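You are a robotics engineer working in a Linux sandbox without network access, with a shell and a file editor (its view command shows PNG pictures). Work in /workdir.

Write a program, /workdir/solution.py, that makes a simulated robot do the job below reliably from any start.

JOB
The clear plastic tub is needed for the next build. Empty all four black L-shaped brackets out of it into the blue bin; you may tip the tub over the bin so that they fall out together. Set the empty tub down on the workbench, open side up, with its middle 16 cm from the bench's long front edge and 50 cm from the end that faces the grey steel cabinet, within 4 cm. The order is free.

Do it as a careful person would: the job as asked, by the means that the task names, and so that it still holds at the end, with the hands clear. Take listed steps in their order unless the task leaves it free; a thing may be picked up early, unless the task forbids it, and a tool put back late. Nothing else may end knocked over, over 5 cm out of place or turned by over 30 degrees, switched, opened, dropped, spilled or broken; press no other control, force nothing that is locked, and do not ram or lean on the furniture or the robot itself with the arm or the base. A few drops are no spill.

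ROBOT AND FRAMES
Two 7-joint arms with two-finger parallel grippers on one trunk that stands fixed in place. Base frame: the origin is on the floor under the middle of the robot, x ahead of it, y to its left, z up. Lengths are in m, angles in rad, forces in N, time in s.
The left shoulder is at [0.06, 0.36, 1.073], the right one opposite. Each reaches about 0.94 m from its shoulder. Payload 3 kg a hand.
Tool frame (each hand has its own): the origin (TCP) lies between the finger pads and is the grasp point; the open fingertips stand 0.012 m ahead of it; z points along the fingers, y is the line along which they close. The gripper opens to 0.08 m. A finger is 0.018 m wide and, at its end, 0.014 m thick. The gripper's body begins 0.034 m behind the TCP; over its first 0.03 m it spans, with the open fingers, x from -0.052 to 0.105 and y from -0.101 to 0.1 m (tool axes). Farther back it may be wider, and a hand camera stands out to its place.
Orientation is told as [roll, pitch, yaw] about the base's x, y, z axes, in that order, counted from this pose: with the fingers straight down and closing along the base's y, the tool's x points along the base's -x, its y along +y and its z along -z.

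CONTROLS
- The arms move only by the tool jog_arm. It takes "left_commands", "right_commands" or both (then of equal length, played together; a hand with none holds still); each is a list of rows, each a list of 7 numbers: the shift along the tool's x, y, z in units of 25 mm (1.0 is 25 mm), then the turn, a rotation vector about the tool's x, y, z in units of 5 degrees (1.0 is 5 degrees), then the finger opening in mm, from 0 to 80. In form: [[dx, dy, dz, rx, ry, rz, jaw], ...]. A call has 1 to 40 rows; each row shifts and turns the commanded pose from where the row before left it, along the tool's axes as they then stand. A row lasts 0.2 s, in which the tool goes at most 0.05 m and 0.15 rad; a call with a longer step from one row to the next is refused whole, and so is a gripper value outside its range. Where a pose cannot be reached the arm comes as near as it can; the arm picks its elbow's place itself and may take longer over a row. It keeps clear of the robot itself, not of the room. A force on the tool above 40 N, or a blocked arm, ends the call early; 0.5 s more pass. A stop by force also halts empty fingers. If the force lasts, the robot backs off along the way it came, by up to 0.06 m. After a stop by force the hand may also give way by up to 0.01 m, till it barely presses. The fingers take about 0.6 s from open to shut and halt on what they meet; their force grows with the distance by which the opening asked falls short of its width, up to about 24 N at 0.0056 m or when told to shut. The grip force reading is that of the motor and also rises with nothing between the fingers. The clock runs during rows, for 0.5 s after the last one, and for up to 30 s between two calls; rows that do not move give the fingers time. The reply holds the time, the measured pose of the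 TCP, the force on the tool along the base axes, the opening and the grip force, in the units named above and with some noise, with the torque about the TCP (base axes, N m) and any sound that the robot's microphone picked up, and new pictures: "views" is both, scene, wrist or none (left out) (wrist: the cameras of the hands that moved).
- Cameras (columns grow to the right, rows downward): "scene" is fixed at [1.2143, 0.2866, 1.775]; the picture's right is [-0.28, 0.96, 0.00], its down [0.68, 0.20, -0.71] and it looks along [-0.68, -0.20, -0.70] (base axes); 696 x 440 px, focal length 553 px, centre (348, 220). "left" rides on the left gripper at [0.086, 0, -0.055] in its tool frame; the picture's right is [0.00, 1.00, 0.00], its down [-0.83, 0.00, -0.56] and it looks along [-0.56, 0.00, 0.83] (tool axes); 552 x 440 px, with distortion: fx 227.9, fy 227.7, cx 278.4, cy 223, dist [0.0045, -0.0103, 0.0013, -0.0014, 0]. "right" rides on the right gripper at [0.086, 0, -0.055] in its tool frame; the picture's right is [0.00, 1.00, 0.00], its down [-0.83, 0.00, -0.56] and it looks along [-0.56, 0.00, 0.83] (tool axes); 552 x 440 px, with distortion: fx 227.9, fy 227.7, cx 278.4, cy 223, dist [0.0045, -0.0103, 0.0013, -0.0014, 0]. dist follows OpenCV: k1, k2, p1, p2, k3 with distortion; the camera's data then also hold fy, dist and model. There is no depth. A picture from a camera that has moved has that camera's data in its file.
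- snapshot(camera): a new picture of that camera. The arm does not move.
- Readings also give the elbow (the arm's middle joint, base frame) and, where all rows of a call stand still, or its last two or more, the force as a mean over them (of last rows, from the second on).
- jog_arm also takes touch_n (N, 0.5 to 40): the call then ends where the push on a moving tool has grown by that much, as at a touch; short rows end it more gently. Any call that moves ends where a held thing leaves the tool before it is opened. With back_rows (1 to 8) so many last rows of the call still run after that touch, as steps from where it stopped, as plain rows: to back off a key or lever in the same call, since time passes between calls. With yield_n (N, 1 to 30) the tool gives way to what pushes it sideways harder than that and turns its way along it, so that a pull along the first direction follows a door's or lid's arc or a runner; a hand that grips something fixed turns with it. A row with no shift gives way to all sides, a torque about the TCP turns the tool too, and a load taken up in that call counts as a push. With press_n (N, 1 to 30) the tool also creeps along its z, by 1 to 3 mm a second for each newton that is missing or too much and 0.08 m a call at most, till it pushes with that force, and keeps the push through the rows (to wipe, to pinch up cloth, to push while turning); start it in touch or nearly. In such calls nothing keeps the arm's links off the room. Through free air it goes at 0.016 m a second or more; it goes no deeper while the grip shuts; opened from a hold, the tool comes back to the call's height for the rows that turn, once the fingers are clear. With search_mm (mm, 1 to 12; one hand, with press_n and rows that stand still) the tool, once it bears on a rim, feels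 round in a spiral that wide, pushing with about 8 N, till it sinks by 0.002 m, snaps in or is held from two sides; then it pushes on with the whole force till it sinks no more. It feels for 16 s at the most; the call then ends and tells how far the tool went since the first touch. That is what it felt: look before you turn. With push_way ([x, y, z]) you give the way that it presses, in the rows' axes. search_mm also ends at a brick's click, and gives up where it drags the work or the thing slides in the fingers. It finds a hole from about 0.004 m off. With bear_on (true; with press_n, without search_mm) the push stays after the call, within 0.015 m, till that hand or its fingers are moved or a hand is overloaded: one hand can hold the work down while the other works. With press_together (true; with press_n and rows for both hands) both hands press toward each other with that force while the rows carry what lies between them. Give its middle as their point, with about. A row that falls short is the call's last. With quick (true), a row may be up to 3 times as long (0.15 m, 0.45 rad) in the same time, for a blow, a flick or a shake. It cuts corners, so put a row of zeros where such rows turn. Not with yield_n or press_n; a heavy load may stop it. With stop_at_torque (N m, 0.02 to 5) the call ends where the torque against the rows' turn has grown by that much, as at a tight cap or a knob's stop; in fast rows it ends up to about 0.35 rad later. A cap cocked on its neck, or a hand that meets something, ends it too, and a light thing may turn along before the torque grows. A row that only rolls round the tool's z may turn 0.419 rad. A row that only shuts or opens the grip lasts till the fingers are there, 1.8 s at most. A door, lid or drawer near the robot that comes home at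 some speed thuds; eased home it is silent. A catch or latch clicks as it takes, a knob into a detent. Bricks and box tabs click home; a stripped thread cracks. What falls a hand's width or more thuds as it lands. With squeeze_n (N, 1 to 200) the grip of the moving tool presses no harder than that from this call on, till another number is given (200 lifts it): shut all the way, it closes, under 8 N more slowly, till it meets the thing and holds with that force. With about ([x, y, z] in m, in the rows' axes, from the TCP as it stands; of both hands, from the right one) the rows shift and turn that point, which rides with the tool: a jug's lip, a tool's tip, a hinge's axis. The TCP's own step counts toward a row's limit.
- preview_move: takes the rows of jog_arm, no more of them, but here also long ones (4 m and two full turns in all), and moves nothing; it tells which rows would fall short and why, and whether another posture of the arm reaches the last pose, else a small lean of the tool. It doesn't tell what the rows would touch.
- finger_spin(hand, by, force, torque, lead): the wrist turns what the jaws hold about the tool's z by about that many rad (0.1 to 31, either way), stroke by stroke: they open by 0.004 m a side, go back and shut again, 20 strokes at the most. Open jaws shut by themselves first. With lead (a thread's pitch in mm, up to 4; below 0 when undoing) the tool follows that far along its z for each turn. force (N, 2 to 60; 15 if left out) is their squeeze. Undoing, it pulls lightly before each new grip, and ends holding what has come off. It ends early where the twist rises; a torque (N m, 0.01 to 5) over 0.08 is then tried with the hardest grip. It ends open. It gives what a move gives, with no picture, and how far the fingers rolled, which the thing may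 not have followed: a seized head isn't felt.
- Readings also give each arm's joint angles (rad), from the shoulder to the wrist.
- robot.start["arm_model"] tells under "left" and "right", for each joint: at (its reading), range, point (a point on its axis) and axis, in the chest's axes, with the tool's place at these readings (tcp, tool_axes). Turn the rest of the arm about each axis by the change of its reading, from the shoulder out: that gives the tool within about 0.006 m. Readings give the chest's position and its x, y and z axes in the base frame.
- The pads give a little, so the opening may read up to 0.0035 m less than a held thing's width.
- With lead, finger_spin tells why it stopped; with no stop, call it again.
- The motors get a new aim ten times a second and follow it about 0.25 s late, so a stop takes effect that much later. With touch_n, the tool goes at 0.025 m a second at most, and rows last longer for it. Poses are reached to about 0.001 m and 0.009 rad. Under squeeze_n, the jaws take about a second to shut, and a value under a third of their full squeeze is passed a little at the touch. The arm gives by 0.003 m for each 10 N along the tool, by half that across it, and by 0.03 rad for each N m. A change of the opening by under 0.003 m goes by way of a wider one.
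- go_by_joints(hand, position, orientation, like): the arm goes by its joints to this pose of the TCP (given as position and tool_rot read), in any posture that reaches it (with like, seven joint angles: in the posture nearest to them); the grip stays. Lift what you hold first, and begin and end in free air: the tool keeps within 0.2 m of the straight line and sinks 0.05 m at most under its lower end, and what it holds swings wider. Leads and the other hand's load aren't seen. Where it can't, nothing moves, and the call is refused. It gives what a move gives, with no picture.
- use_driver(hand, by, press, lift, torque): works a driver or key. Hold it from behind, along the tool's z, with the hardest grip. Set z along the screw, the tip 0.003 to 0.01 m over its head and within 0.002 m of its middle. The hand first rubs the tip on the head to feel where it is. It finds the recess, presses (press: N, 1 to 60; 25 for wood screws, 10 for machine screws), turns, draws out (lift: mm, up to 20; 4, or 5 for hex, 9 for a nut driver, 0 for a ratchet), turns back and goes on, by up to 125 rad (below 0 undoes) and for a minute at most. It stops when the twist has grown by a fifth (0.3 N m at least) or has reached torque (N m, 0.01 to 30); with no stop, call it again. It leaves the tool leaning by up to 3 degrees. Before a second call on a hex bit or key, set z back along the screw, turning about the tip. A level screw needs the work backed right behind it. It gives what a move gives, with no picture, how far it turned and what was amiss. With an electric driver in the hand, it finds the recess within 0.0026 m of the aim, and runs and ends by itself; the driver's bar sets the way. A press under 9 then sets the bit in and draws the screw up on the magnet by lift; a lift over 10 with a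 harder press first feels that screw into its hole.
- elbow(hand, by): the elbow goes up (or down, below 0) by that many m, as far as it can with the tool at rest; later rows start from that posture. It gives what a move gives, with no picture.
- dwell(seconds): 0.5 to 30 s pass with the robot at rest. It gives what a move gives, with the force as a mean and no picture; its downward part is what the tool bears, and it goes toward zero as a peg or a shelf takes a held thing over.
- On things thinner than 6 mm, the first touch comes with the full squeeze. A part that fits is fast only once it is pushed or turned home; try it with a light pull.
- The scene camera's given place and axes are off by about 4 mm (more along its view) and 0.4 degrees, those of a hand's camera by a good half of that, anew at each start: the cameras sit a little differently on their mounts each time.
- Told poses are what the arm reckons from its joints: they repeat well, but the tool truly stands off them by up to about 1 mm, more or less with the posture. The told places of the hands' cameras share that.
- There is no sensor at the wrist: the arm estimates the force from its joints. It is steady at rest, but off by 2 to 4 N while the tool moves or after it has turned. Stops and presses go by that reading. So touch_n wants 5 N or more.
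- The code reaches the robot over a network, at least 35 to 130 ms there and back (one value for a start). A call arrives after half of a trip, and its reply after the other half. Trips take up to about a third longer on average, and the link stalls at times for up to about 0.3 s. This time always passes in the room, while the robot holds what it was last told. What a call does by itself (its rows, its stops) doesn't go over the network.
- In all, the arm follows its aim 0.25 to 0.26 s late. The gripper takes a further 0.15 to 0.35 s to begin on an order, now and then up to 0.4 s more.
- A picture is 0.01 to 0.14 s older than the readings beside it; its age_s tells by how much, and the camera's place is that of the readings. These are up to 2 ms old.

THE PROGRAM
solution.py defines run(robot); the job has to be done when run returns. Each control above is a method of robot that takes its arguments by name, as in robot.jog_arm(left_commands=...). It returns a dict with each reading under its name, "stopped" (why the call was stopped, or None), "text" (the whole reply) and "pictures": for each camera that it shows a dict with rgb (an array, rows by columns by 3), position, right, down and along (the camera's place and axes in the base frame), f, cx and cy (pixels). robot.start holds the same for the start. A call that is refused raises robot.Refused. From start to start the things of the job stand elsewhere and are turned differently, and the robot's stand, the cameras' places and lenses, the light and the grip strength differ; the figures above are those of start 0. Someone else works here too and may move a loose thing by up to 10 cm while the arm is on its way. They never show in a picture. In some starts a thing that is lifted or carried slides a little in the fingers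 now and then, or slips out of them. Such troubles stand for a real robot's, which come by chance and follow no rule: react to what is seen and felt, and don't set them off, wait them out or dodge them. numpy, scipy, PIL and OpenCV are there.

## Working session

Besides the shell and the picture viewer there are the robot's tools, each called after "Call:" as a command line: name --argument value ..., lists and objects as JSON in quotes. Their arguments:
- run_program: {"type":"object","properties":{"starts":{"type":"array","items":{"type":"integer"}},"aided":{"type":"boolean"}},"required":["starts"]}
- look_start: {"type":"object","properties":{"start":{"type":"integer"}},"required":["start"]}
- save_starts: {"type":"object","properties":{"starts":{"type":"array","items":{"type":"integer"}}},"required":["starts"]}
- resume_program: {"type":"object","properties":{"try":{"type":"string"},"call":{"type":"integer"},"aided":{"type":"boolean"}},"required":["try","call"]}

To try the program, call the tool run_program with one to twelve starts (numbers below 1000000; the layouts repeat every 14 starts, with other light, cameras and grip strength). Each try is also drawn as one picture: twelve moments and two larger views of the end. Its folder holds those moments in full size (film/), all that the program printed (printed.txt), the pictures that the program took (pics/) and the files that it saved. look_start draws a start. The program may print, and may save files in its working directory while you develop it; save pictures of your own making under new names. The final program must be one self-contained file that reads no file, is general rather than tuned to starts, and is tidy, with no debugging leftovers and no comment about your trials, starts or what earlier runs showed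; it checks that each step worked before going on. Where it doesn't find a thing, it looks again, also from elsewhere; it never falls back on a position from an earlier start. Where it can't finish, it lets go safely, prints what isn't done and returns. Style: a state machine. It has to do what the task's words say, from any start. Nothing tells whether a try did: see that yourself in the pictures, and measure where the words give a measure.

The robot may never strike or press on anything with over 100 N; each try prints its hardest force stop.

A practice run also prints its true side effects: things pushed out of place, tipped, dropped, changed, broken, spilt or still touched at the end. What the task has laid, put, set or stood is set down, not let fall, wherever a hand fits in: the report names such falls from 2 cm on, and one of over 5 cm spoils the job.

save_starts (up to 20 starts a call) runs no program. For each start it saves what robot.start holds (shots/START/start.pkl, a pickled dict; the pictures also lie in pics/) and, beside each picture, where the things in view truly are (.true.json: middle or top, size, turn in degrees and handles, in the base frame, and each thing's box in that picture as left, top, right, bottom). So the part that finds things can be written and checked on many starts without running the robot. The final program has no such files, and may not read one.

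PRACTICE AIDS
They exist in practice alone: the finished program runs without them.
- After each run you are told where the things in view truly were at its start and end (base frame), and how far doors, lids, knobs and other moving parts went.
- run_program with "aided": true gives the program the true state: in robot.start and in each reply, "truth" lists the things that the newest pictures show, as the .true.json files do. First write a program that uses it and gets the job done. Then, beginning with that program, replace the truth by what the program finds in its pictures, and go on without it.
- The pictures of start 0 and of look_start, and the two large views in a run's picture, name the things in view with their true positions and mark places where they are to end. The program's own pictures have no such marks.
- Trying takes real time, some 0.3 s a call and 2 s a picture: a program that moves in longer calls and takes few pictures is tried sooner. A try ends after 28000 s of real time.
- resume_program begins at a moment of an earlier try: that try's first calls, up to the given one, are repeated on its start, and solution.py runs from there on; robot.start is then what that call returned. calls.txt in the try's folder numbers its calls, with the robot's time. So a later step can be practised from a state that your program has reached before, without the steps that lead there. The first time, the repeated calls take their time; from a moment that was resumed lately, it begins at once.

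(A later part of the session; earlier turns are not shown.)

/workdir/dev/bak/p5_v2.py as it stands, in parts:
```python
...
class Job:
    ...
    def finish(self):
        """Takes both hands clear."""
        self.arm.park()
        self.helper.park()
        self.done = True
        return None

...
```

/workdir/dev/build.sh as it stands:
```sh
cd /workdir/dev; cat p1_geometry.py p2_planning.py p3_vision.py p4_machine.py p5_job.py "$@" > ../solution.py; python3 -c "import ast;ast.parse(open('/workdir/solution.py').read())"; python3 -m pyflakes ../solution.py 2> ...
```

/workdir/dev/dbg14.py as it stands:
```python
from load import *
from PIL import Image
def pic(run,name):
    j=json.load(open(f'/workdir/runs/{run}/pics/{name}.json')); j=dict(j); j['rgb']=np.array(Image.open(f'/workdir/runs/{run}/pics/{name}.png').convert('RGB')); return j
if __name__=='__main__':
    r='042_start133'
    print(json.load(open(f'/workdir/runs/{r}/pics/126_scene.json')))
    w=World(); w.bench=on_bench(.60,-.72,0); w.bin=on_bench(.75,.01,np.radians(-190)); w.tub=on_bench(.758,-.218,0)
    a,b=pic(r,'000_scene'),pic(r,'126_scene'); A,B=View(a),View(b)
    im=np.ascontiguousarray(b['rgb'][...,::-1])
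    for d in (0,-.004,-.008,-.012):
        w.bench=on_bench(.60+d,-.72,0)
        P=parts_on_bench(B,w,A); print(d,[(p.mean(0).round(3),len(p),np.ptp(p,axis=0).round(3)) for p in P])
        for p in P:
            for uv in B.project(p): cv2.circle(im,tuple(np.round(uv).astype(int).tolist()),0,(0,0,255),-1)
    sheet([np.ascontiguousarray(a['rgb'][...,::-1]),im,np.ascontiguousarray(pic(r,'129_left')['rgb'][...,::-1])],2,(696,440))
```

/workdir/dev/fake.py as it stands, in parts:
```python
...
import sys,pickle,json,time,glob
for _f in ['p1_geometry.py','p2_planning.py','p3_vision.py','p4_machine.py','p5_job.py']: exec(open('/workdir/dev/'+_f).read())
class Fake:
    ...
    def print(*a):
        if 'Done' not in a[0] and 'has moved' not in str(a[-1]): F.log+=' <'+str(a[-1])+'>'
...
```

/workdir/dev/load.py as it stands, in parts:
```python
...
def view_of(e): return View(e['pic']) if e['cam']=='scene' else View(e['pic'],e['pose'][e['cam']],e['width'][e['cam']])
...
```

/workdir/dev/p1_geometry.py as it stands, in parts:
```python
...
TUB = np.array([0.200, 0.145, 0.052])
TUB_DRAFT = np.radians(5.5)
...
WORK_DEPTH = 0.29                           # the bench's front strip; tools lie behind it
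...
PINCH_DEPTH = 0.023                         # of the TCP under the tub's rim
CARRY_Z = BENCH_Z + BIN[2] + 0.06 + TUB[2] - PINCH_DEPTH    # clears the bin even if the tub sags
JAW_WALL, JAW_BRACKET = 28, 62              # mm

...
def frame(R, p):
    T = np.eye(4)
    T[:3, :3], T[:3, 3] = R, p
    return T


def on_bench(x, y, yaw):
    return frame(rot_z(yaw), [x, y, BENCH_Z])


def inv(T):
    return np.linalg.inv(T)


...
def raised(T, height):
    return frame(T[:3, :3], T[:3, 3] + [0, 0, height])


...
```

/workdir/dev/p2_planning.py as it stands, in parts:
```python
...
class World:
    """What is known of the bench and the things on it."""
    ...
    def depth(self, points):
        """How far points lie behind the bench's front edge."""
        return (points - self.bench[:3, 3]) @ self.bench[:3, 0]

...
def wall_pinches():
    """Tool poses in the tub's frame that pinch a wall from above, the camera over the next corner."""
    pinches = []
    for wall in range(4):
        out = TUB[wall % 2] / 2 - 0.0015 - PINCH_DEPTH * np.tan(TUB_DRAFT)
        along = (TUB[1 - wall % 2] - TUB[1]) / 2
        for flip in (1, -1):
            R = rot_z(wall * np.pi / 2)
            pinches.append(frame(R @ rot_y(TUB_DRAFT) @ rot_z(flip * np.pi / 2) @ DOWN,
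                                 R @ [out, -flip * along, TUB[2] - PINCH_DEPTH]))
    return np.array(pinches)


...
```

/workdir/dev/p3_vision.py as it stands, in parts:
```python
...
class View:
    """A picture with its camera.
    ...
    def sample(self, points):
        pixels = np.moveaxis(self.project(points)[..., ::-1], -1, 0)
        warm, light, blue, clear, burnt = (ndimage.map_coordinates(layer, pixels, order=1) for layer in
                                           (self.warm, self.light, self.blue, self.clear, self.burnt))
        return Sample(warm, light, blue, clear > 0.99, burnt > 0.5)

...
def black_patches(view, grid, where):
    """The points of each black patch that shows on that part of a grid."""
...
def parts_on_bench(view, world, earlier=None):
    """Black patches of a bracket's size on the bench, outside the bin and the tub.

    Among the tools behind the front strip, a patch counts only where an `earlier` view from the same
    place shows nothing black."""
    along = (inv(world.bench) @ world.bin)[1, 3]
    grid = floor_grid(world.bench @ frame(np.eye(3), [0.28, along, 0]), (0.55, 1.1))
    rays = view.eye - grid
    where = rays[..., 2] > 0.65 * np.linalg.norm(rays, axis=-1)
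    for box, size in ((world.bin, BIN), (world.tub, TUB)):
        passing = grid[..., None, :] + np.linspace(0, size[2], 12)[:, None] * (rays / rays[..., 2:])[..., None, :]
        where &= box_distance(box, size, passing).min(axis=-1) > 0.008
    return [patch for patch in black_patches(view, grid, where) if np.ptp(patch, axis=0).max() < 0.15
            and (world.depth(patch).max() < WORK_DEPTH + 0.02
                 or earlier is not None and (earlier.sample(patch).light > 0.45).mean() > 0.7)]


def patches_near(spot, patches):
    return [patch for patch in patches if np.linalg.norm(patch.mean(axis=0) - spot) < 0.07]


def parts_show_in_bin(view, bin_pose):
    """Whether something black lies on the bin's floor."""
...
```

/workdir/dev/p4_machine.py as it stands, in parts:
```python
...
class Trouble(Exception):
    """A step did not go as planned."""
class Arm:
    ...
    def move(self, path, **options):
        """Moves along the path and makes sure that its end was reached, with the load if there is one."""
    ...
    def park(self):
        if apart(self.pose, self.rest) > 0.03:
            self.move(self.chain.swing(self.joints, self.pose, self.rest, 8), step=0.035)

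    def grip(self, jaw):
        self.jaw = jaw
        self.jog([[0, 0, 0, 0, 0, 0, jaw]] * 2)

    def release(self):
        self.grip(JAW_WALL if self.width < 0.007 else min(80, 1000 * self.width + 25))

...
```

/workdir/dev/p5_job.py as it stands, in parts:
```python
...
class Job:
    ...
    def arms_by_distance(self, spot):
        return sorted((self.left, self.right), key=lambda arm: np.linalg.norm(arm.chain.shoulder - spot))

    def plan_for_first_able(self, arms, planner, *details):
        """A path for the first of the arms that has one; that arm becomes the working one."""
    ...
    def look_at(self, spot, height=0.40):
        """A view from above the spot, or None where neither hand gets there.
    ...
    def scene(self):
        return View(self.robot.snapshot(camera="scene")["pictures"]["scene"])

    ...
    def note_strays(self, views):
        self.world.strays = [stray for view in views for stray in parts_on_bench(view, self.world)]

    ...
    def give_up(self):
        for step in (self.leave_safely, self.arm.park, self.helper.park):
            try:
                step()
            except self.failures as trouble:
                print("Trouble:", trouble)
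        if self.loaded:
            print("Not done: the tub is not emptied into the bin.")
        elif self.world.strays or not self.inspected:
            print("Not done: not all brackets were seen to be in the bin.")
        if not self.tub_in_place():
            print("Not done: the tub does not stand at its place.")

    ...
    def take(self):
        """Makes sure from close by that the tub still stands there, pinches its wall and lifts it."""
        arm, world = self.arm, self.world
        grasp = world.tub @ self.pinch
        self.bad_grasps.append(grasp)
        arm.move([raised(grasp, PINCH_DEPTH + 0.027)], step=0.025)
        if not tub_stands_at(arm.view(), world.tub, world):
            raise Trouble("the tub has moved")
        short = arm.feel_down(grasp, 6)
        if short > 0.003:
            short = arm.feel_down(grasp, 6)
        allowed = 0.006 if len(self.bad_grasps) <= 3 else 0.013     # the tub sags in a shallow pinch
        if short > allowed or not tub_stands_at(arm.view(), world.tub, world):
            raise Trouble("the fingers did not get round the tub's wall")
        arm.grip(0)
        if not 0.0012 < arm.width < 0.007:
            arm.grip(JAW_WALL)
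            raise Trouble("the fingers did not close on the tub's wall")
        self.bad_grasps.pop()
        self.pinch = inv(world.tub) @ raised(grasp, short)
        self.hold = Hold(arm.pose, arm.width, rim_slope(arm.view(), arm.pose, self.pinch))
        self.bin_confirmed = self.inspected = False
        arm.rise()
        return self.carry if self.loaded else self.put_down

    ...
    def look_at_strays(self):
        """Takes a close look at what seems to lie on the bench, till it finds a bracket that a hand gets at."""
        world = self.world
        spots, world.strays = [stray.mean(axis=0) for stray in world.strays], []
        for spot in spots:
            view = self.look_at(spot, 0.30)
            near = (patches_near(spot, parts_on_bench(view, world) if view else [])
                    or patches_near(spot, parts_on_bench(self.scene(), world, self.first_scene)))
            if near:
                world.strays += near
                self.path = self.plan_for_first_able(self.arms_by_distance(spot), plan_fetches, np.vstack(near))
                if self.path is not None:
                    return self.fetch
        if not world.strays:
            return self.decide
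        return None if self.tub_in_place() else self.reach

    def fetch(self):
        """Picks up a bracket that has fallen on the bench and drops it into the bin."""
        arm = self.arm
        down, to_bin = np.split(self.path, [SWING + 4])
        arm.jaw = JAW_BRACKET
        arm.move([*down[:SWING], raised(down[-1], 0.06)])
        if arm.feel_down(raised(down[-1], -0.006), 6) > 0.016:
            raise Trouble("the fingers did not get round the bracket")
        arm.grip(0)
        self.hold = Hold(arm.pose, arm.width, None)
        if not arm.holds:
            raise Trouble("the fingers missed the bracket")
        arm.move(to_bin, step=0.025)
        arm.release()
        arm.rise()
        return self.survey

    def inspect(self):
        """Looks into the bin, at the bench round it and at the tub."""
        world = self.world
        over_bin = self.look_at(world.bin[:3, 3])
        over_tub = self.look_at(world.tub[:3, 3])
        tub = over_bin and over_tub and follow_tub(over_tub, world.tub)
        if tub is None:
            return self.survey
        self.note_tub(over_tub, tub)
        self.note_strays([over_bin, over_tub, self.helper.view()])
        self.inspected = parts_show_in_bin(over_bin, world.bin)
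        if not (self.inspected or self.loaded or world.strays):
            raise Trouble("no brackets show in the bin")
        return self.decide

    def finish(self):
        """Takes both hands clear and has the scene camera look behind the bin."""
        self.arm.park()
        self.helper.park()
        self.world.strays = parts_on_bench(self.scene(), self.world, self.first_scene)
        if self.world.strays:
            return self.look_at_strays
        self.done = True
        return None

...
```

```bash
cd /workdir/dev; cat ed.py; for i in 1 2 3 4 5; do cp p${i}_*.py bak/p${i}_v3.py; done; python3 - <<'E'
def sub(f,a,b):
    s=open(f).read(); assert s.count(a)==1,(f,a,s.count(a)); open(f,'w').write(s.replace(a,b))
sub('p1_geometry.py','JAW_WALL, JAW_BRACKET = 28, 62              # mm','JAW_WALL, JAW_BRACKET = 22, 62              # mm')
sub('p2_planning.py','out = TUB[wall % 2] / 2 - 0.0015 - PINCH_DEPTH * np.tan(TUB_DRAFT)','out = TUB[wall % 2] / 2 - PINCH_DEPTH * np.tan(TUB_DRAFT)')
sub('p4_machine.py','self.grip(JAW_WALL if self.width < 0.007 else min(80, 1000 * self.width + 25))','self.grip(min(80, 1000 * self.width + 25))')
sub('p5_job.py','arm.move([raised(grasp, PINCH_DEPTH + 0.027)], step=0.025)','arm.move([grasp @ frame(np.eye(3), [0, 0, -PINCH_DEPTH - 0.027])], step=0.025)')
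sub('p5_job.py','self.pinch = inv(world.tub) @ raised(grasp, short)','self.pinch = self.pinch @ frame(np.eye(3), [0, 0, -short])')
sub('p3_vision.py','''    Among the tools behind the front strip, a patch counts only where an `earlier` view from the same
    place shows nothing black."""''','''    A sliver along the front edge is something seen past the bench. Among the tools behind the front
    strip, a patch counts only where an `earlier` view shows nothing black."""''')
sub('p3_vision.py','''    return [patch for patch in black_patches(view, grid, where) if np.ptp(patch, axis=0).max() < 0.15
            and (world.depth(patch).max() < WORK_DEPTH + 0.02
                 or earlier is not None and (earlier.sample(patch).light > 0.45).mean() > 0.7)]


def patches_near(spot, patches):
    return [patch for patch in patches if np.linalg.norm(patch.mean(axis=0) - spot) < 0.07]
''','''    return [patch for patch in black_patches(view, grid, where)
            if np.ptp(patch, axis=0).max() < 0.15 and world.depth(patch).max() > 0.022
            and (world.depth(patch).max() < WORK_DEPTH + 0.02 or earlier and shows_bare(earlier, patch))]


def shows_bare(view, points):
    """Whether most of the points are in sight, with nothing black on them."""
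    seen = view.sample(points)
    return (seen.clear & (seen.light > 0.45) & (seen.warm > -0.35)).mean() > 0.7
''')
sub('p5_job.py','''        spots, world.strays = [stray.mean(axis=0) for stray in world.strays], []
        for spot in spots:
            view = self.look_at(spot, 0.30)
            near = (patches_near(spot, parts_on_bench(view, world) if view else [])
                    or patches_near(spot, parts_on_bench(self.scene(), world, self.first_scene)))
            if near:
                world.strays += near
                self.path = self.plan_for_first_able(self.arms_by_distance(spot), plan_fetches, np.vstack(near))
                if self.path is not None:
                    return self.fetch
''','''        suspects, world.strays = world.strays, []
        for suspect in suspects:
            spot = suspect.mean(axis=0)
            view = self.look_at(spot, 0.30)
            patches = parts_on_bench(view, world, self.first_scene) if view else []
            near = [patch for patch in patches if np.linalg.norm(patch.mean(axis=0) - spot) < 0.07]
            if near:
                world.strays += near
                self.path = self.plan_for_first_able(self.arms_by_distance(spot), plan_fetches, np.vstack(near))
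                if self.path is not None:
                    return self.fetch
            elif not (view and shows_bare(view, suspect)):
                world.strays.append(suspect)
''')
sub('p5_job.py','''        if not arm.holds:
            raise Trouble("the fingers missed the bracket")''','''        if not arm.holds:
            arm.release()
            raise Trouble("the fingers missed the bracket")''')
sub('p5_job.py','''        """Looks into the bin, at the bench round it and at the tub."""''','''        """Looks into the bin, at the tub and, with the scene camera too, at the bench round them."""''')
sub('p5_job.py','''        self.note_strays([over_bin, over_tub, self.helper.view()])
''','''        self.note_strays([over_bin, over_tub, self.helper.view()])
        self.arm.park()
        world.strays += parts_on_bench(self.scene(), world, self.first_scene)
''')
sub('p5_job.py','''        """Takes both hands clear and has the scene camera look behind the bin."""
        self.arm.park()
        self.helper.park()
        self.world.strays = parts_on_bench(self.scene(), self.world, self.first_scene)
        if self.world.strays:
            return self.look_at_strays
''','''        """Takes both hands clear."""
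        self.arm.park()
        self.helper.park()
''')
sub('p5_job.py','Not done: the tub does not stand at its place.','Not done: the tub was not seen to stand at its place.')
E
cat > dbg16.py <<'E'
from dbg14 import *
import glob,os
# the real stray of 041 from the close view
L=pickle.load(open('/workdir/runs/041_start20/log.pkl','rb')); S=View(pickle.load(open('/workdir/shots/20/start.pkl','rb'))['pictures']['scene'])
for k in (7,8):
    e=L[k]; w=World(); w.bench,w.bin,w.tub=(e['est'][n] for n in('bench','bin','tub'))
    P=parts_on_bench(view_of(e),w,S); print(e['cam'],[(p.mean(0).round(3),len(p)) for p in P])
print('bare?',shows_bare(view_of(L[7]),P[0]))
# the false one of 133
r='042_start133'; w=World(); w.bin=on_bench(.75,.01,np.radians(-190)); w.tub=on_bench(.758,-.218,0)
A,B=View(pic(r,'000_scene')),View(pic(r,'126_scene')); H=View(pic(r,'129_left'))
for d in (-.004,-.008,-.012,-.016,-.02):
    w.bench=on_bench(.60+d,-.72,0); P=parts_on_bench(B,w,A); print(d,len(P),[shows_bare(H,p) for p in P])
E
python3 dbg16.py
```

```text
def sub(f, a, b, n=1):
    s=open(f).read(); assert s.count(a)>=1, (f,a); assert n==0 or s.count(a)==n,(f,a,s.count(a)); open(f,'w').write(s.replace(a,b))
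def between(f,a,b,new):
    s=open(f).read(); i=s.index(a); j=s.index(b,i); open(f,'w').write(s[:i]+new+s[j:])
left [(array([0.855, 0.036, 0.908]), 119)]
scene [(array([0.857, 0.038, 0.908]), 163)]
bare? False
-0.004 0 []
-0.008 0 []
-0.012 0 []
-0.016 1 [np.True_]
-0.02 1 [np.True_]
```

```bash
cd /workdir/dev; cat > dbg17.py <<'E'
from dbg14 import *
import glob,os,collections,re
C=collections.Counter()
for f in sorted(glob.glob('/workdir/runs/0[12]*/log.pkl')):
    run=f.split('/')[-2]
    if run[:3] not in('011','013','018','027'): continue
    L=pickle.load(open(f,'rb')); S=View(pic(run,'000_scene'))
    for e in L:
        if e['tag']=='inspect' and e['cam']!='scene':
            w=World(); w.bench,w.bin,w.tub=(e['est'][n] for n in('bench','bin','tub'))
            P=parts_on_bench(view_of(e),w,S); C['views']+=1
            for p in P:
                m=p.mean(0); n=min(e['truth'].items(),key=lambda kt:np.linalg.norm((kt[1].get('centre') or kt[1].get('top'))[:2]-m[:2]))[0]
                C[n]+=1; print(run,e['cam'],m.round(3),round(float(w.depth(m)),2),len(p),n)
print(C)
E
OMP_NUM_THREADS=1 python3 dbg17.py | tail -40
```

```text
011_start29 right [1.091 0.221 0.908] 0.5 170 battery pack
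011_start29 right [1.091 0.086 0.908] 0.5 67 carbon motor plate
013_start29 right [1.092 0.086 0.908] 0.5 88 battery pack
013_start36 right [0.941 0.057 0.908] 0.39 43 carbon motor plate
013_start37 right [ 0.938 -0.156  0.908] 0.34 39 clamped circuit board
013_start37 right [ 1.075 -0.044  0.908] 0.47 80 soldering iron
013_start37 right [ 0.935 -0.142  0.908] 0.33 154 clamped circuit board
013_start42 left [ 0.892 -0.158  0.908] 0.34 42 clamped circuit board
013_start44 right [0.892 0.05  0.908] 0.39 46 carbon motor plate
013_start44 right [1.035 0.179 0.908] 0.53 54 battery pack
018_start48 right [ 1.086 -0.221  0.908] 0.54 54 clamped circuit board
027_start113 right [1.093 0.21  0.908] 0.49 64 battery pack
Counter({'views': 77, 'battery pack': 4, 'clamped circuit board': 4, 'carbon motor plate': 3, 'soldering iron': 1})
```

```bash
cd /workdir/dev; python3 - <<'E'
from ed import *
sub('p5_job.py','patches = parts_on_bench(view, world, self.first_scene) if view else []','patches = parts_on_bench(view, world) if view else []')
sub('p3_vision.py','''strip, a patch counts only where an `earlier` view shows nothing black."""''','''strip, a patch counts only where an `earlier` view from the same place shows nothing black."""''')
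E
python3 - <<'E'
import sys; sys.path.insert(0,'/workdir/dev')
import os; os.chdir('/workdir/dev')
from dbg14 import *
L=pickle.load(open('/workdir/runs/041_start20/log.pkl','rb')); S=View(pickle.load(open('/workdir/shots/20/start.pkl','rb'))['pictures']['scene'])
e=L[8]; w=World(); w.bench,w.bin,w.tub=(e['est'][n] for n in('bench','bin','tub'))
P=parts_on_bench(view_of(e),w,S); v=view_of(L[7]); s=v.sample(P[0]); print(len(P),(s.clear&(s.light>.45)&(s.warm>-.35)).mean())
E
sh build.sh spy.py; cat last.sh brief.sh
```

```text
1 0.3128834355828221
1403 ../solution.py
cd /workdir/runs; cat $(ls -dt */ | head -1)notes.txt | sed 's/np.float64//g; s/, /,/g' | cut -c1-200
for r in "$@"; do echo "== $r"; grep -v '^  \(held\|slide\)' /workdir/runs/$r/notes.txt | sed 's/ tub \[.*//; s/ bin \[.*//; s/; the commanded.*one//' | cut -c1-130 | tr '\n' ';' | sed 's/ cpu [0-9.]*//g; s/STRAY/S/g; s/  */ /g; s/ loaded//g'; echo; done
```

Call:
run_program --starts '[131,133,135,49,50,51]' --aided true

```text
start 131: the program ran to its end; ended at 121 s after 66 calls; force stops 0; side effects: none; picture: runs/043_start131/film.png
truly, at the start (base frame, m): short camera bracket middle [0.609, 0.196, 0.917], turned 0.0 degrees; parts bin middle [0.708, 0.013, 0.962], turned -104.0 degrees; long camera bracket middle [0.689, 0.196, 0.917], turned 0.0 degrees; tiny camera bracket middle [0.689, 0.248, 0.917], turned 0.0 degrees; medium camera bracket middle [0.609, 0.248, 0.917], turned 0.0 degrees; clear parts tub middle [0.649, 0.221, 0.926], turned 0.0 degrees; workbench front strip top [0.69, 0.07, 0.9], turned -90.0 degrees
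truly, at the end (base frame, m): parts bin middle [0.708, 0.013, 0.962], turned -104.0 degrees; long camera bracket middle [0.746, -0.032, 0.917], turned -71.0 degrees; clear parts tub middle [0.704, -0.267, 0.926], turned 0.0 degrees; workbench front strip top [0.69, 0.07, 0.9], turned -90.0 degrees
truly, parts that move: bench scale tare button slides from 0 (shut) to 2 (open) mm: -0 at the start, -0 to -0 on the way, -0 at the end; outer jig screw turns from 0 (shut) to 612 (open) degrees: 0 at the start, 0 to 0 on the way, 0 at the end; shrink sleeve slides from -12 (shut) to 76 (open) mm: -0 at the start, -0 to -0 on the way, -0 at the end

start 133: the program ran to its end; ended at 124 s after 66 calls; force stops 0; side effects: none; picture: runs/043_start133/film.png
truly, at the start (base frame, m): short camera bracket middle [0.666, 0.307, 0.917], turned -54.0 degrees; parts bin middle [0.75, 0.01, 0.962], turned -100.0 degrees; long camera bracket middle [0.714, 0.243, 0.917], turned -54.0 degrees; tiny camera bracket middle [0.755, 0.274, 0.917], turned -54.0 degrees; medium camera bracket middle [0.708, 0.338, 0.917], turned -54.0 degrees; clear parts tub middle [0.71, 0.29, 0.926], turned -54.0 degrees; workbench front strip top [0.74, 0.12, 0.9], turned -90.0 degrees
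truly, at the end (base frame, m): parts bin middle [0.75, 0.01, 0.962], turned -100.0 degrees; tiny camera bracket middle [0.708, -0.033, 0.917], turned -18.0 degrees; medium camera bracket middle [0.771, 0.056, 0.929], turned 42.0 degrees; clear parts tub middle [0.759, -0.218, 0.926], turned 0.0 degrees; workbench front strip top [0.74, 0.12, 0.9], turned -90.0 degrees
truly, parts that move: bench scale tare button slides from 0 (shut) to 2 (open) mm: -0 at the start, -0 to -0 on the way, -0 at the end; shrink sleeve slides from -12 (shut) to 76 (open) mm: -0 at the start, -0 to -0 on the way, -0 at the end

start 135: the program ran to its end; ended at 115 s after 64 calls; force stops 0; side effects: none; picture: runs/043_start135/film.png
truly, at the start (base frame, m): short camera bracket middle [0.825, 0.246, 0.917], turned 86.0 degrees; parts bin middle [0.824, -0.029, 0.962], turned -7.0 degrees; long camera bracket middle [0.831, 0.326, 0.917], turned 86.0 degrees; tiny camera bracket middle [0.779, 0.33, 0.917], turned 86.0 degrees; medium camera bracket middle [0.773, 0.25, 0.917], turned 86.0 degrees; clear parts tub middle [0.803, 0.288, 0.926], turned 86.0 degrees; workbench front strip top [0.74, 0.07, 0.9], turned -90.0 degrees
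truly, at the end (base frame, m): short camera bracket middle [0.821, 0.067, 0.919], turned -141.0 degrees; parts bin middle [0.824, -0.029, 0.962], turned -7.0 degrees; long camera bracket middle [0.819, -0.028, 0.917], turned -23.0 degrees; medium camera bracket middle [0.867, 0.017, 0.913], turned -87.0 degrees; clear parts tub middle [0.757, -0.271, 0.926], turned 0.0 degrees; workbench front strip top [0.74, 0.07, 0.9], turned -90.0 degrees
truly, parts that move: bench scale tare button slides from 0 (shut) to 2 (open) mm: -0 at the start, -0 to -0 on the way, -0 at the end; near jig screw turns from 0 (shut) to 612 (open) degrees: 0 at the start, 0 to 0 on the way, 0 at the end; shrink sleeve slides from -12 (shut) to 76 (open) mm: -0 at the start, -0 to -0 on the way, -0 at the end

start 49: the program ran to its end; ended at 126 s after 66 calls; force stops 0; side effects: none; picture: runs/043_start49/film.png
truly, at the start (base frame, m): short camera bracket middle [0.666, 0.307, 0.917], turned -54.0 degrees; parts bin middle [0.75, 0.01, 0.962], turned -100.0 degrees; long camera bracket middle [0.714, 0.243, 0.917], turned -54.0 degrees; tiny camera bracket middle [0.755, 0.274, 0.917], turned -54.0 degrees; medium camera bracket middle [0.708, 0.338, 0.917], turned -54.0 degrees; clear parts tub middle [0.71, 0.29, 0.926], turned -54.0 degrees; workbench front strip top [0.74, 0.12, 0.9], turned -90.0 degrees
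truly, at the end (base frame, m): short camera bracket middle [0.75, -0.029, 0.917], turned 13.0 degrees; parts bin middle [0.75, 0.011, 0.962], turned -100.0 degrees; long camera bracket middle [0.813, 0.019, 0.919], turned 20.0 degrees; tiny camera bracket middle [0.705, 0.006, 0.916], turned 93.0 degrees; medium camera bracket middle [0.815, -0.028, 0.919], turned 37.0 degrees; clear parts tub middle [0.76, -0.219, 0.926], turned 0.0 degrees; workbench front strip top [0.74, 0.12, 0.9], turned -90.0 degrees
truly, parts that move: bench scale tare button slides from 0 (shut) to 2 (open) mm: -0 at the start, -0 to -0 on the way, -0 at the end; shrink sleeve slides from -12 (shut) to 76 (open) mm: -0 at the start, -0 to -0 on the way, -0 at the end

start 50: the program ran to its end; ended at 123 s after 64 calls; force stops 0; side effects: none; picture: runs/043_start50/film.png
truly, at the start (base frame, m): short camera bracket middle [0.719, 0.304, 0.917], turned -148.0 degrees; parts bin middle [0.696, -0.007, 0.962], turned 119.0 degrees; long camera bracket middle [0.651, 0.262, 0.917], turned -148.0 degrees; tiny camera bracket middle [0.678, 0.218, 0.917], turned -148.0 degrees; medium camera bracket middle [0.746, 0.26, 0.917], turned -148.0 degrees; clear parts tub middle [0.698, 0.262, 0.926], turned -148.0 degrees; workbench front strip top [0.69, 0.07, 0.9], turned -90.0 degrees
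truly, at the end (base frame, m): short camera bracket middle [0.615, -0.047, 0.917], turned -112.0 degrees; parts bin middle [0.696, -0.007, 0.962], turned 119.0 degrees; medium camera bracket middle [0.756, 0.047, 0.917], turned 100.0 degrees; clear parts tub middle [0.708, -0.272, 0.926], turned -105.0 degrees; workbench front strip top [0.69, 0.07, 0.9], turned -90.0 degrees
truly, parts that move: bench scale tare button slides from 0 (shut) to 2 (open) mm: -0 at the start, -0 to -0 on the way, -0 at the end; shrink sleeve slides from -12 (shut) to 76 (open) mm: -0 at the start, -0 to -0 on the way, -0 at the end

start 51: the program ran to its end; ended at 134 s after 70 calls; force stops 0; side effects: none; picture: runs/043_start51/film.png
truly, at the start (base frame, m): short camera bracket middle [0.825, 0.246, 0.917], turned 86.0 degrees; parts bin middle [0.824, -0.029, 0.962], turned -7.0 degrees; long camera bracket middle [0.831, 0.326, 0.917], turned 86.0 degrees; tiny camera bracket middle [0.779, 0.33, 0.917], turned 86.0 degrees; medium camera bracket middle [0.773, 0.25, 0.917], turned 86.0 degrees; clear parts tub middle [0.803, 0.288, 0.926], turned 86.0 degrees; workbench front strip top [0.74, 0.07, 0.9], turned -90.0 degrees
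truly, at the end (base frame, m): short camera bracket middle [0.872, 0.055, 0.919], turned -68.0 degrees; parts bin middle [0.824, -0.029, 0.962], turned -7.0 degrees; tiny camera bracket middle [0.873, 0.018, 0.916], turned 179.0 degrees; medium camera bracket middle [0.829, 0.055, 0.929], turned 89.0 degrees; clear parts tub middle [0.756, -0.277, 0.926], turned 75.0 degrees; workbench front strip top [0.74, 0.07, 0.9], turned -90.0 degrees
truly, parts that move: bench scale tare button slides from 0 (shut) to 2 (open) mm: -0 at the start, -0 to -0 on the way, -0 at the end; shrink sleeve slides from -12 (shut) to 76 (open) mm: -0 at the start, -0 to -0 on the way, -0 at the end; near jig screw turns from 0 (shut) to 612 (open) degrees: 0 at the start, 0 to 0 on the way, 0 at the end
```

```bash
cd /workdir/dev; for r in ../runs/043_*; do echo "== $r"; grep '^take\|Trouble\|STOP\|END\|Done\|Not\|STRAY\|slide' $r/notes.txt | sed 's/ cpu [0-9.]*//' | cut -c1-140; done; cat binview.py
```

```text
== ../runs/043_start131
take l t 34.8 loaded  bin [ 1. -1.] 0 [0.098 0.    0.029] 0.0027
  slide 0.0 0.4840000000000003
  slide 0.3 0.4840000000000003
take r t 86.1   bin [ 1. -1.] 0 [0.098 0.    0.029] 0.0027
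Done: the tub is emptied into the bin and stands at its place; no bracket shows on the bench.
END True troubles 0 t 121.3
== ../runs/043_start133
take l t 34.9 loaded  bin [-4.  1.] 0 [0.098 0.    0.029] 0.0027
  slide 0.0 0.39200000000000024
  slide 0.3 0.39200000000000024
take r t 85.2   bin [-4.  1.] 0 [0.098 0.    0.028] 0.0027
Done: the tub is emptied into the bin and stands at its place; no bracket shows on the bench.
END True troubles 0 t 123.9
== ../runs/043_start135
take l t 36.2 loaded  bin [-2. -0.] 0 [0.028 0.07  0.029] 0.0027
  slide 0.0 0.4720000000000003
  slide 0.0 0.4720000000000003
take r t 89.5   bin [-2. -0.] 0 [-0.098  0.     0.029] 0.0027
Done: the tub is emptied into the bin and stands at its place; no bracket shows on the bench.
END True troubles 0 t 114.6
== ../runs/043_start49
take l t 36.5 loaded  bin [1. 0.] 1 [0.098 0.    0.029] 0.0027
  slide 0.3 0.42000000000000026
  slide 0.3 0.42000000000000026
take r t 87.1   bin [ 1. -1.] 1 [0.098 0.    0.029] 0.0026
Done: the tub is emptied into the bin and stands at its place; no bracket shows on the bench.
END True troubles 0 t 126.2
== ../runs/043_start50
take l t 36.1 loaded  bin [1. 2.] 0 [-0.098  0.     0.029] 0.0029
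  slide 0.0 0.4360000000000003
  slide 0.3 0.4360000000000003
take r t 91.1   bin [1. 2.] 0 [-0.098  0.     0.028] 0.0027
Done: the tub is emptied into the bin and stands at its place; no bracket shows on the bench.
END True troubles 0 t 122.8
== ../runs/043_start51
take l t 49.2 loaded  bin [-2. -1.] -1 [0.028 0.07  0.029] 0.0027
  slide 0.3 0.4640000000000003
  slide 0.3 0.4640000000000003
take r t 103.6   bin [-2. -1.] -1 [-0.028  0.07   0.029] 0.0027
Done: the tub is emptied into the bin and stands at its place; no bracket shows on the bench.
END True troubles 0 t 134.2
import sys,glob,json,numpy as np,cv2
ims=[]
for d in [d for a in sys.argv[1:] for d in sorted(glob.glob('/workdir/runs/'+a))]:
    f=sorted(p for p in glob.glob(d+'/pics/*.png'))[-3]; im=cv2.imread(f); x=im.astype(int)
    m=((x[...,0]-x[...,2])>25).astype(np.uint8); n,l,st,_=cv2.connectedComponentsWithStats(cv2.morphologyEx(m,cv2.MORPH_CLOSE,np.ones((9,9))))
    k=1+st[1:,4].argmax(); cx,cy=st[k,0]+st[k,2]//2,st[k,1]+st[k,3]//2
    c=cv2.getRectSubPix(im,(190,190),(float(cx),float(cy))); c=cv2.resize((255*(c/255.)**.6).astype(np.uint8),(360,360),interpolation=cv2.INTER_CUBIC)
    cv2.putText(c,d.split('start')[-1],(4,18),0,.6,(0,255,255),2); ims.append(c)
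ims+=[ims[0]*0]*(-len(ims)%4)
cv2.imwrite('/workdir/view/m.png',np.vstack([np.hstack(ims[i:i+4]) for i in range(0,len(ims),4)]))
```

```bash
cd /workdir/dev; head -6 ../runs/043_start51/notes.txt | cut -c1-140; sed -i 's/))\[-3\]/))[-4]/' binview.py; sh build.sh; awk 'length>120{print FILENAME": "FNR}' ../solution.py; cp ../solution.py bak/solution_v4.py
```

```text
find_bench r t 8.8 cpu 0.1 loaded  goal [-2. -5.]
survey r t 30.2 cpu 2.3 loaded  tub [ 2. -0.] -0 bin [-2. -1.] -1
reach l t 39.9 cpu 0.7 loaded  tub [1. 1.] 0 bin [-2. -1.] -1
  held take 46.8 0.0027 0.929 off(tool,mm) [-1. -2.  1.] tilt 0 exp 0
take l t 49.2 cpu 0.1 loaded  bin [-2. -1.] -1 [0.028 0.07  0.029] 0.0027
  held carry 49.2 0.0027 1.114 off(tool,mm) [-1. -2.  1.] tilt 1 exp 0
1343 ../solution.py
```

Call:
run_program --starts '[136,137,138,139,140,141,142,143,144,145,146,147]'

```text
start 136: the program ran to its end; ended at 124 s after 66 calls; force stops 0; side effects: none; picture: runs/044_start136/film.png
truly, at the start (base frame, m): short camera bracket middle [0.624, 0.292, 0.917], turned 38.0 degrees; parts bin middle [0.649, 0.014, 0.962], turned -78.0 degrees; long camera bracket middle [0.687, 0.341, 0.917], turned 38.0 degrees; tiny camera bracket middle [0.655, 0.382, 0.917], turned 38.0 degrees; medium camera bracket middle [0.592, 0.333, 0.917], turned 38.0 degrees; clear parts tub middle [0.64, 0.336, 0.926], turned 38.0 degrees; workbench front strip top [0.69, 0.07, 0.9], turned -90.0 degrees
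truly, at the end (base frame, m): parts bin middle [0.649, 0.014, 0.962], turned -78.0 degrees; tiny camera bracket middle [0.594, 0.059, 0.919], turned -78.0 degrees; clear parts tub middle [0.705, -0.271, 0.926], turned 0.0 degrees; workbench front strip top [0.69, 0.07, 0.9], turned -90.0 degrees
truly, parts that move: bench scale tare button slides from 0 (shut) to 2 (open) mm: -0 at the start, -0 to -0 on the way, -0 at the end; shrink sleeve slides from -12 (shut) to 76 (open) mm: -0 at the start, -0 to -0 on the way, -0 at the end; outer jig screw turns from 0 (shut) to 612 (open) degrees: 0 at the start, 0 to 0 on the way, 0 at the end
Done: the tub is emptied into the bin and stands at its place; no bracket shows on the bench.

start 137: the program ran to its end; ended at 119 s after 64 calls; force stops 0; side effects: none; picture: runs/044_start137/film.png
truly, at the start (base frame, m): short camera bracket middle [0.619, 0.169, 0.917], turned 15.0 degrees; parts bin middle [0.658, -0.03, 0.962], turned 111.0 degrees; long camera bracket middle [0.696, 0.189, 0.917], turned 15.0 degrees; tiny camera bracket middle [0.683, 0.239, 0.917], turned 15.0 degrees; medium camera bracket middle [0.606, 0.219, 0.917], turned 15.0 degrees; clear parts tub middle [0.651, 0.203, 0.926], turned 15.0 degrees; workbench front strip top [0.64, 0.07, 0.9], turned -90.0 degrees; short red lead middle [0.87, -0.103, 0.916], turned -90.0 degrees; clamped circuit board middle [0.87, -0.14, 0.909], turned -90.0 degrees
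truly, at the end (base frame, m): short camera bracket middle [0.737, -0.045, 0.913], turned -24.0 degrees; parts bin middle [0.658, -0.03, 0.962], turned 111.0 degrees; long camera bracket middle [0.67, 0.006, 0.912], turned -16.0 degrees; tiny camera bracket middle [0.686, -0.06, 0.913], turned 11.0 degrees; medium camera bracket middle [0.637, -0.065, 0.913], turned 84.0 degrees; clear parts tub middle [0.656, -0.27, 0.926], turned 150.0 degrees; workbench front strip top [0.64, 0.07, 0.9], turned -90.0 degrees
truly, parts that move: bench scale tare button slides from 0 (shut) to 2 (open) mm: -0 at the start, -0 to -0 on the way, -0 at the end; near jig screw turns from 0 (shut) to 612 (open) degrees: 0 at the start, 0 to 0 on the way, 0 at the end; shrink sleeve slides from -12 (shut) to 76 (open) mm: -0 at the start, -0 to -0 on the way, -0 at the end
Done: the tub is emptied into the bin and stands at its place; no bracket shows on the bench.

start 138: the program ran to its end; ended at 169 s after 93 calls; force stops 0; side effects: none; picture: runs/044_start138/film.png
truly, at the start (base frame, m): short camera bracket middle [0.723, 0.231, 0.917], turned 36.0 degrees; parts bin middle [0.791, -0.03, 0.962], turned -93.0 degrees; long camera bracket middle [0.787, 0.279, 0.917], turned 36.0 degrees; tiny camera bracket middle [0.756, 0.32, 0.917], turned 36.0 degrees; medium camera bracket middle [0.692, 0.273, 0.917], turned 36.0 degrees; clear parts tub middle [0.74, 0.275, 0.926], turned 36.0 degrees; workbench front strip top [0.74, 0.07, 0.9], turned -90.0 degrees
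truly, at the end (base frame, m): parts bin middle [0.791, -0.03, 0.962], turned -93.0 degrees; long camera bracket middle [0.811, -0.028, 0.917], turned 91.0 degrees; medium camera bracket middle [0.74, -0.047, 0.919], turned 31.0 degrees; clear parts tub middle [0.758, -0.271, 0.926], turned -105.0 degrees; workbench front strip top [0.74, 0.07, 0.9], turned -90.0 degrees
truly, parts that move: bench scale tare button slides from 0 (shut) to 2 (open) mm: -0 at the start, -0 to -0 on the way, -0 at the end; near jig screw turns from 0 (shut) to 612 (open) degrees: 0 at the start, 0 to 0 on the way, 0 at the end; outer jig screw turns from 0 (shut) to 612 (open) degrees: 0 at the start, 0 to 0 on the way, 0 at the end; shrink sleeve slides from -12 (shut) to 76 (open) mm: -0 at the start, -0 to -0 on the way, -0 at the end
Trouble: the tub has moved
Done: the tub is emptied into the bin and stands at its place; no bracket shows on the bench.

start 139: the program ran to its end; ended at 144 s after 73 calls; force stops 0; side effects: none; picture: runs/044_start139/film.png
truly, at the start (base frame, m): short camera bracket middle [0.664, 0.327, 0.917], turned -163.0 degrees; parts bin middle [0.718, 0.005, 0.962], turned 167.0 degrees; long camera bracket middle [0.588, 0.304, 0.917], turned -163.0 degrees; tiny camera bracket middle [0.603, 0.254, 0.917], turned -163.0 degrees; medium camera bracket middle [0.679, 0.278, 0.917], turned -163.0 degrees; clear parts tub middle [0.633, 0.292, 0.926], turned -163.0 degrees; workbench front strip top [0.69, 0.07, 0.9], turned -90.0 degrees
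truly, at the end (base frame, m): short camera bracket middle [0.686, 0.091, 0.919], turned -177.0 degrees; parts bin middle [0.718, 0.005, 0.962], turned 167.0 degrees; long camera bracket middle [0.66, -0.03, 0.917], turned -109.0 degrees; tiny camera bracket middle [0.767, 0.075, 0.917], turned 70.0 degrees; medium camera bracket middle [0.747, 0.072, 0.921], turned 68.0 degrees; clear parts tub middle [0.703, -0.27, 0.926], turned -180.0 degrees; workbench front strip top [0.69, 0.07, 0.9], turned -90.0 degrees
truly, parts that move: bench scale tare button slides from 0 (shut) to 2 (open) mm: -0 at the start, -0 to -0 on the way, -0 at the end; shrink sleeve slides from -12 (shut) to 76 (open) mm: -0 at the start, -0 to -0 on the way, -0 at the end
Done: the tub is emptied into the bin and stands at its place; no bracket shows on the bench.

start 140: the program ran to its end; ended at 127 s after 66 calls; force stops 0; side effects: none; picture: runs/044_start140/film.png
truly, at the start (base frame, m): short camera bracket middle [0.692, 0.337, 0.917], turned -140.0 degrees; parts bin middle [0.713, 0.057, 0.962], turned 78.0 degrees; long camera bracket middle [0.631, 0.285, 0.917], turned -140.0 degrees; tiny camera bracket middle [0.665, 0.246, 0.917], turned -140.0 degrees; medium camera bracket middle [0.726, 0.297, 0.917], turned -140.0 degrees; clear parts tub middle [0.678, 0.292, 0.926], turned -140.0 degrees; workbench front strip top [0.69, 0.07, 0.9], turned -90.0 degrees
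truly, at the end (base frame, m): short camera bracket middle [0.622, 0.051, 0.917], turned -57.0 degrees; parts bin middle [0.713, 0.057, 0.962], turned 78.0 degrees; long camera bracket middle [0.669, 0.102, 0.917], turned 80.0 degrees; tiny camera bracket middle [0.671, 0.018, 0.915], turned -174.0 degrees; medium camera bracket middle [0.627, 0.047, 0.921], turned 32.0 degrees; clear parts tub middle [0.709, -0.269, 0.926], turned -105.0 degrees; workbench front strip top [0.69, 0.07, 0.9], turned -90.0 degrees
truly, parts that move: bench scale tare button slides from 0 (shut) to 2 (open) mm: -0 at the start, -0 to -0 on the way, -0 at the end; shrink sleeve slides from -12 (shut) to 76 (open) mm: -0 at the start, -0 to -0 on the way, -0 at the end
Done: the tub is emptied into the bin and stands at its place; no bracket shows on the bench.

start 141: the program ran to its end; ended at 122 s after 64 calls; force stops 0; side effects: none; picture: runs/044_start141/film.png
truly, at the start (base frame, m): short camera bracket middle [0.733, 0.275, 0.917], turned 19.0 degrees; parts bin middle [0.829, -0.018, 0.962], turned 2.0 degrees; long camera bracket middle [0.809, 0.301, 0.917], turned 19.0 degrees; tiny camera bracket middle [0.792, 0.35, 0.917], turned 19.0 degrees; medium camera bracket middle [0.717, 0.325, 0.917], turned 19.0 degrees; clear parts tub middle [0.763, 0.312, 0.926], turned 19.0 degrees; workbench front strip top [0.74, 0.07, 0.9], turned -90.0 degrees
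truly, at the end (base frame, m): short camera bracket middle [0.848, -0.087, 0.919], turned 140.0 degrees; parts bin middle [0.829, -0.018, 0.962], turned 2.0 degrees; long camera bracket middle [0.823, -0.069, 0.912], turned -81.0 degrees; tiny camera bracket middle [0.865, 0.015, 0.919], turned 137.0 degrees; medium camera bracket middle [0.78, 0.004, 0.919], turned -110.0 degrees; clear parts tub middle [0.76, -0.269, 0.926], turned 15.0 degrees; workbench front strip top [0.74, 0.07, 0.9], turned -90.0 degrees
truly, parts that move: bench scale tare button slides from 0 (shut) to 2 (open) mm: -0 at the start, -0 to -0 on the way, -0 at the end; shrink sleeve slides from -12 (shut) to 76 (open) mm: -0 at the start, -0 to -0 on the way, -0 at the end
Done: the tub is emptied into the bin and stands at its place; no bracket shows on the bench.

start 142: the program ran to its end; ended at 125 s after 65 calls; force stops 0; side effects: none; picture: runs/044_start142/film.png
truly, at the start (base frame, m): short camera bracket middle [0.669, 0.294, 0.917], turned -82.0 degrees; parts bin middle [0.686, -0.05, 0.962], turned -96.0 degrees; long camera bracket middle [0.681, 0.215, 0.917], turned -81.0 degrees; tiny camera bracket middle [0.733, 0.222, 0.917], turned -82.0 degrees; medium camera bracket middle [0.721, 0.302, 0.917], turned -81.0 degrees; clear parts tub middle [0.7, 0.258, 0.926], turned -81.0 degrees; workbench front strip top [0.64, 0.07, 0.9], turned -90.0 degrees
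truly, at the end (base frame, m): parts bin middle [0.686, -0.05, 0.962], turned -96.0 degrees; tiny camera bracket middle [0.598, -0.087, 0.916], turned -50.0 degrees; medium camera bracket middle [0.684, -0.087, 0.917], turned -49.0 degrees; clear parts tub middle [0.653, -0.28, 0.926], turned 135.0 degrees; workbench front strip top [0.64, 0.07, 0.9], turned -90.0 degrees
truly, parts that move: bench scale tare button slides from 0 (shut) to 2 (open) mm: -0 at the start, -0 to -0 on the way, -0 at the end; near jig screw turns from 0 (shut) to 612 (open) degrees: 0 at the start, 0 to 0 on the way, 0 at the end; shrink sleeve slides from -12 (shut) to 76 (open) mm: -0 at the start, -0 to -0 on the way, -0 at the end
Done: the tub is emptied into the bin and stands at its place; no bracket shows on the bench.

start 143: the program ran to its end; ended at 118 s after 64 calls; force stops 0; side effects: none; picture: runs/044_start143/film.png
truly, at the start (base frame, m): short camera bracket middle [0.608, 0.321, 0.917], turned -91.0 degrees; parts bin middle [0.634, -0.026, 0.962], turned 14.0 degrees; long camera bracket middle [0.608, 0.241, 0.917], turned -91.0 degrees; tiny camera bracket middle [0.66, 0.241, 0.917], turned -91.0 degrees; medium camera bracket middle [0.66, 0.321, 0.917], turned -91.0 degrees; clear parts tub middle [0.633, 0.281, 0.926], turned -91.0 degrees; workbench front strip top [0.64, 0.02, 0.9], turned -90.0 degrees
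truly, at the end (base frame, m): short camera bracket middle [0.684, -0.102, 0.913], turned 129.0 degrees; parts bin middle [0.634, -0.026, 0.962], turned 14.0 degrees; long camera bracket middle [0.662, -0.021, 0.917], turned -82.0 degrees; tiny camera bracket middle [0.651, -0.023, 0.921], turned 112.0 degrees; medium camera bracket middle [0.588, 0.037, 0.917], turned -96.0 degrees; clear parts tub middle [0.657, -0.322, 0.926], turned 180.0 degrees; workbench front strip top [0.64, 0.02, 0.9], turned -90.0 degrees
truly, parts that move: bench scale tare button slides from 0 (shut) to 2 (open) mm: -0 at the start, -0 to -0 on the way, -0 at the end; shrink sleeve slides from -12 (shut) to 76 (open) mm: -0 at the start, -0 to -0 on the way, -0 at the end
Done: the tub is emptied into the bin and stands at its place; no bracket shows on the bench.

start 144: the program ran to its end; ended at 193 s after 104 calls; force stops 0; side effects: none; picture: runs/044_start144/film.png
truly, at the start (base frame, m): short camera bracket middle [0.681, 0.244, 0.917], turned 99.0 degrees; parts bin middle [0.728, 0.074, 0.962], turned 90.0 degrees; long camera bracket middle [0.669, 0.323, 0.917], turned 99.0 degrees; tiny camera bracket middle [0.617, 0.315, 0.917], turned 99.0 degrees; medium camera bracket middle [0.629, 0.236, 0.917], turned 99.0 degrees; clear parts tub middle [0.65, 0.28, 0.926], turned 99.0 degrees; workbench front strip top [0.69, 0.07, 0.9], turned -90.0 degrees
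truly, at the end (base frame, m): short camera bracket middle [0.722, 0.094, 0.919], turned 134.0 degrees; parts bin middle [0.728, 0.075, 0.962], turned 90.0 degrees; long camera bracket middle [0.692, 0.058, 0.92], turned 175.0 degrees; tiny camera bracket middle [0.72, 0.031, 0.916], turned 89.0 degrees; medium camera bracket middle [0.665, 0.135, 0.919], turned 166.0 degrees; clear parts tub middle [0.702, -0.27, 0.926], turned -180.0 degrees; workbench front strip top [0.69, 0.07, 0.9], turned -90.0 degrees
truly, parts that move: bench scale tare button slides from 0 (shut) to 2 (open) mm: -0 at the start, -0 to -0 on the way, -0 at the end; shrink sleeve slides from -12 (shut) to 76 (open) mm: -0 at the start, -0 to -0 on the way, -0 at the end; outer jig screw turns from 0 (shut) to 612 (open) degrees: 0 at the start, 0 to 0 on the way, 0 at the end; near jig screw turns from 0 (shut) to 612 (open) degrees: 0 at the start, 0 to 0 on the way, 0 at the end
Trouble: the tub has slid too far to be tipped
Done: the tub is emptied into the bin and stands at its place; no bracket shows on the bench.

start 145: the program ran to its end; ended at 106 s after 59 calls; force stops 0; side effects: none; picture: runs/044_start145/film.png
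truly, at the start (base frame, m): short camera bracket middle [0.609, 0.196, 0.917], turned 0.0 degrees; parts bin middle [0.708, 0.013, 0.962], turned -104.0 degrees; long camera bracket middle [0.689, 0.196, 0.917], turned 0.0 degrees; tiny camera bracket middle [0.689, 0.248, 0.917], turned 0.0 degrees; medium camera bracket middle [0.609, 0.248, 0.917], turned 0.0 degrees; clear parts tub middle [0.649, 0.221, 0.926], turned 0.0 degrees; workbench front strip top [0.69, 0.07, 0.9], turned -90.0 degrees
truly, at the end (base frame, m): parts bin middle [0.708, 0.013, 0.962], turned -104.0 degrees; long camera bracket middle [0.772, -0.035, 0.934], turned 21.0 degrees; tiny camera bracket middle [0.708, 0.035, 0.916], turned -144.0 degrees; medium camera bracket middle [0.635, 0.018, 0.913], turned -141.0 degrees; clear parts tub middle [0.691, -0.253, 0.926], turned -1.0 degrees; workbench front strip top [0.69, 0.07, 0.9], turned -90.0 degrees
truly, parts that move: bench scale tare button slides from 0 (shut) to 2 (open) mm: -0 at the start, -0 to -0 on the way, -0 at the end; shrink sleeve slides from -12 (shut) to 76 (open) mm: -0 at the start, -0 to -0 on the way, -0 at the end
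Trouble: the tub has moved
Done: the tub is emptied into the bin and stands at its place; no bracket shows on the bench.

start 146: the program ran to its end; ended at 86 s after 47 calls; force stops 0; side effects: none; picture: runs/044_start146/film.png
truly, at the start (base frame, m): short camera bracket middle [0.696, 0.298, 0.917], turned 2.0 degrees; parts bin middle [0.684, 0.015, 0.962], turned 63.0 degrees; long camera bracket middle [0.776, 0.3, 0.917], turned 2.0 degrees; tiny camera bracket middle [0.774, 0.352, 0.917], turned 2.0 degrees; medium camera bracket middle [0.694, 0.35, 0.917], turned 2.0 degrees; clear parts tub middle [0.735, 0.324, 0.926], turned 2.0 degrees; workbench front strip top [0.69, 0.12, 0.9], turned -90.0 degrees
truly, at the end (base frame, m): parts bin middle [0.684, 0.015, 0.962], turned 63.0 degrees; tiny camera bracket middle [0.627, 0.012, 0.913], turned 88.0 degrees; medium camera bracket middle [0.726, -0.053, 0.929], turned 105.0 degrees; clear parts tub middle [0.701, -0.216, 0.926], turned -15.0 degrees; workbench front strip top [0.69, 0.12, 0.9], turned -90.0 degrees
truly, parts that move: bench scale tare button slides from 0 (shut) to 2 (open) mm: -0 at the start, -0 to -0 on the way, -0 at the end; near jig screw turns from 0 (shut) to 612 (open) degrees: 0 at the start, 0 to 0 on the way, 0 at the end; shrink sleeve slides from -12 (shut) to 76 (open) mm: -0 at the start, -0 to -0 on the way, -0 at the end
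Done: the tub is emptied into the bin and stands at its place; no bracket shows on the bench.

start 147: the program ran to its end; ended at 125 s after 66 calls; force stops 0; side effects: none; picture: runs/044_start147/film.png
truly, at the start (base frame, m): short camera bracket middle [0.666, 0.307, 0.917], turned -54.0 degrees; parts bin middle [0.75, 0.01, 0.962], turned -100.0 degrees; long camera bracket middle [0.714, 0.243, 0.917], turned -54.0 degrees; tiny camera bracket middle [0.755, 0.274, 0.917], turned -54.0 degrees; medium camera bracket middle [0.708, 0.338, 0.917], turned -54.0 degrees; clear parts tub middle [0.71, 0.29, 0.926], turned -54.0 degrees; workbench front strip top [0.74, 0.12, 0.9], turned -90.0 degrees
truly, at the end (base frame, m): parts bin middle [0.75, 0.01, 0.962], turned -100.0 degrees; long camera bracket middle [0.756, 0.045, 0.917], turned -64.0 degrees; medium camera bracket middle [0.702, -0.014, 0.917], turned -26.0 degrees; clear parts tub middle [0.757, -0.221, 0.926], turned 0.0 degrees; workbench front strip top [0.74, 0.12, 0.9], turned -90.0 degrees
truly, parts that move: bench scale tare button slides from 0 (shut) to 2 (open) mm: -0 at the start, -0 to -0 on the way, -0 at the end; shrink sleeve slides from -12 (shut) to 76 (open) mm: -0 at the start, -0 to -0 on the way, -0 at the end
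Done: the tub is emptied into the bin and stands at its place; no bracket shows on the bench.
```

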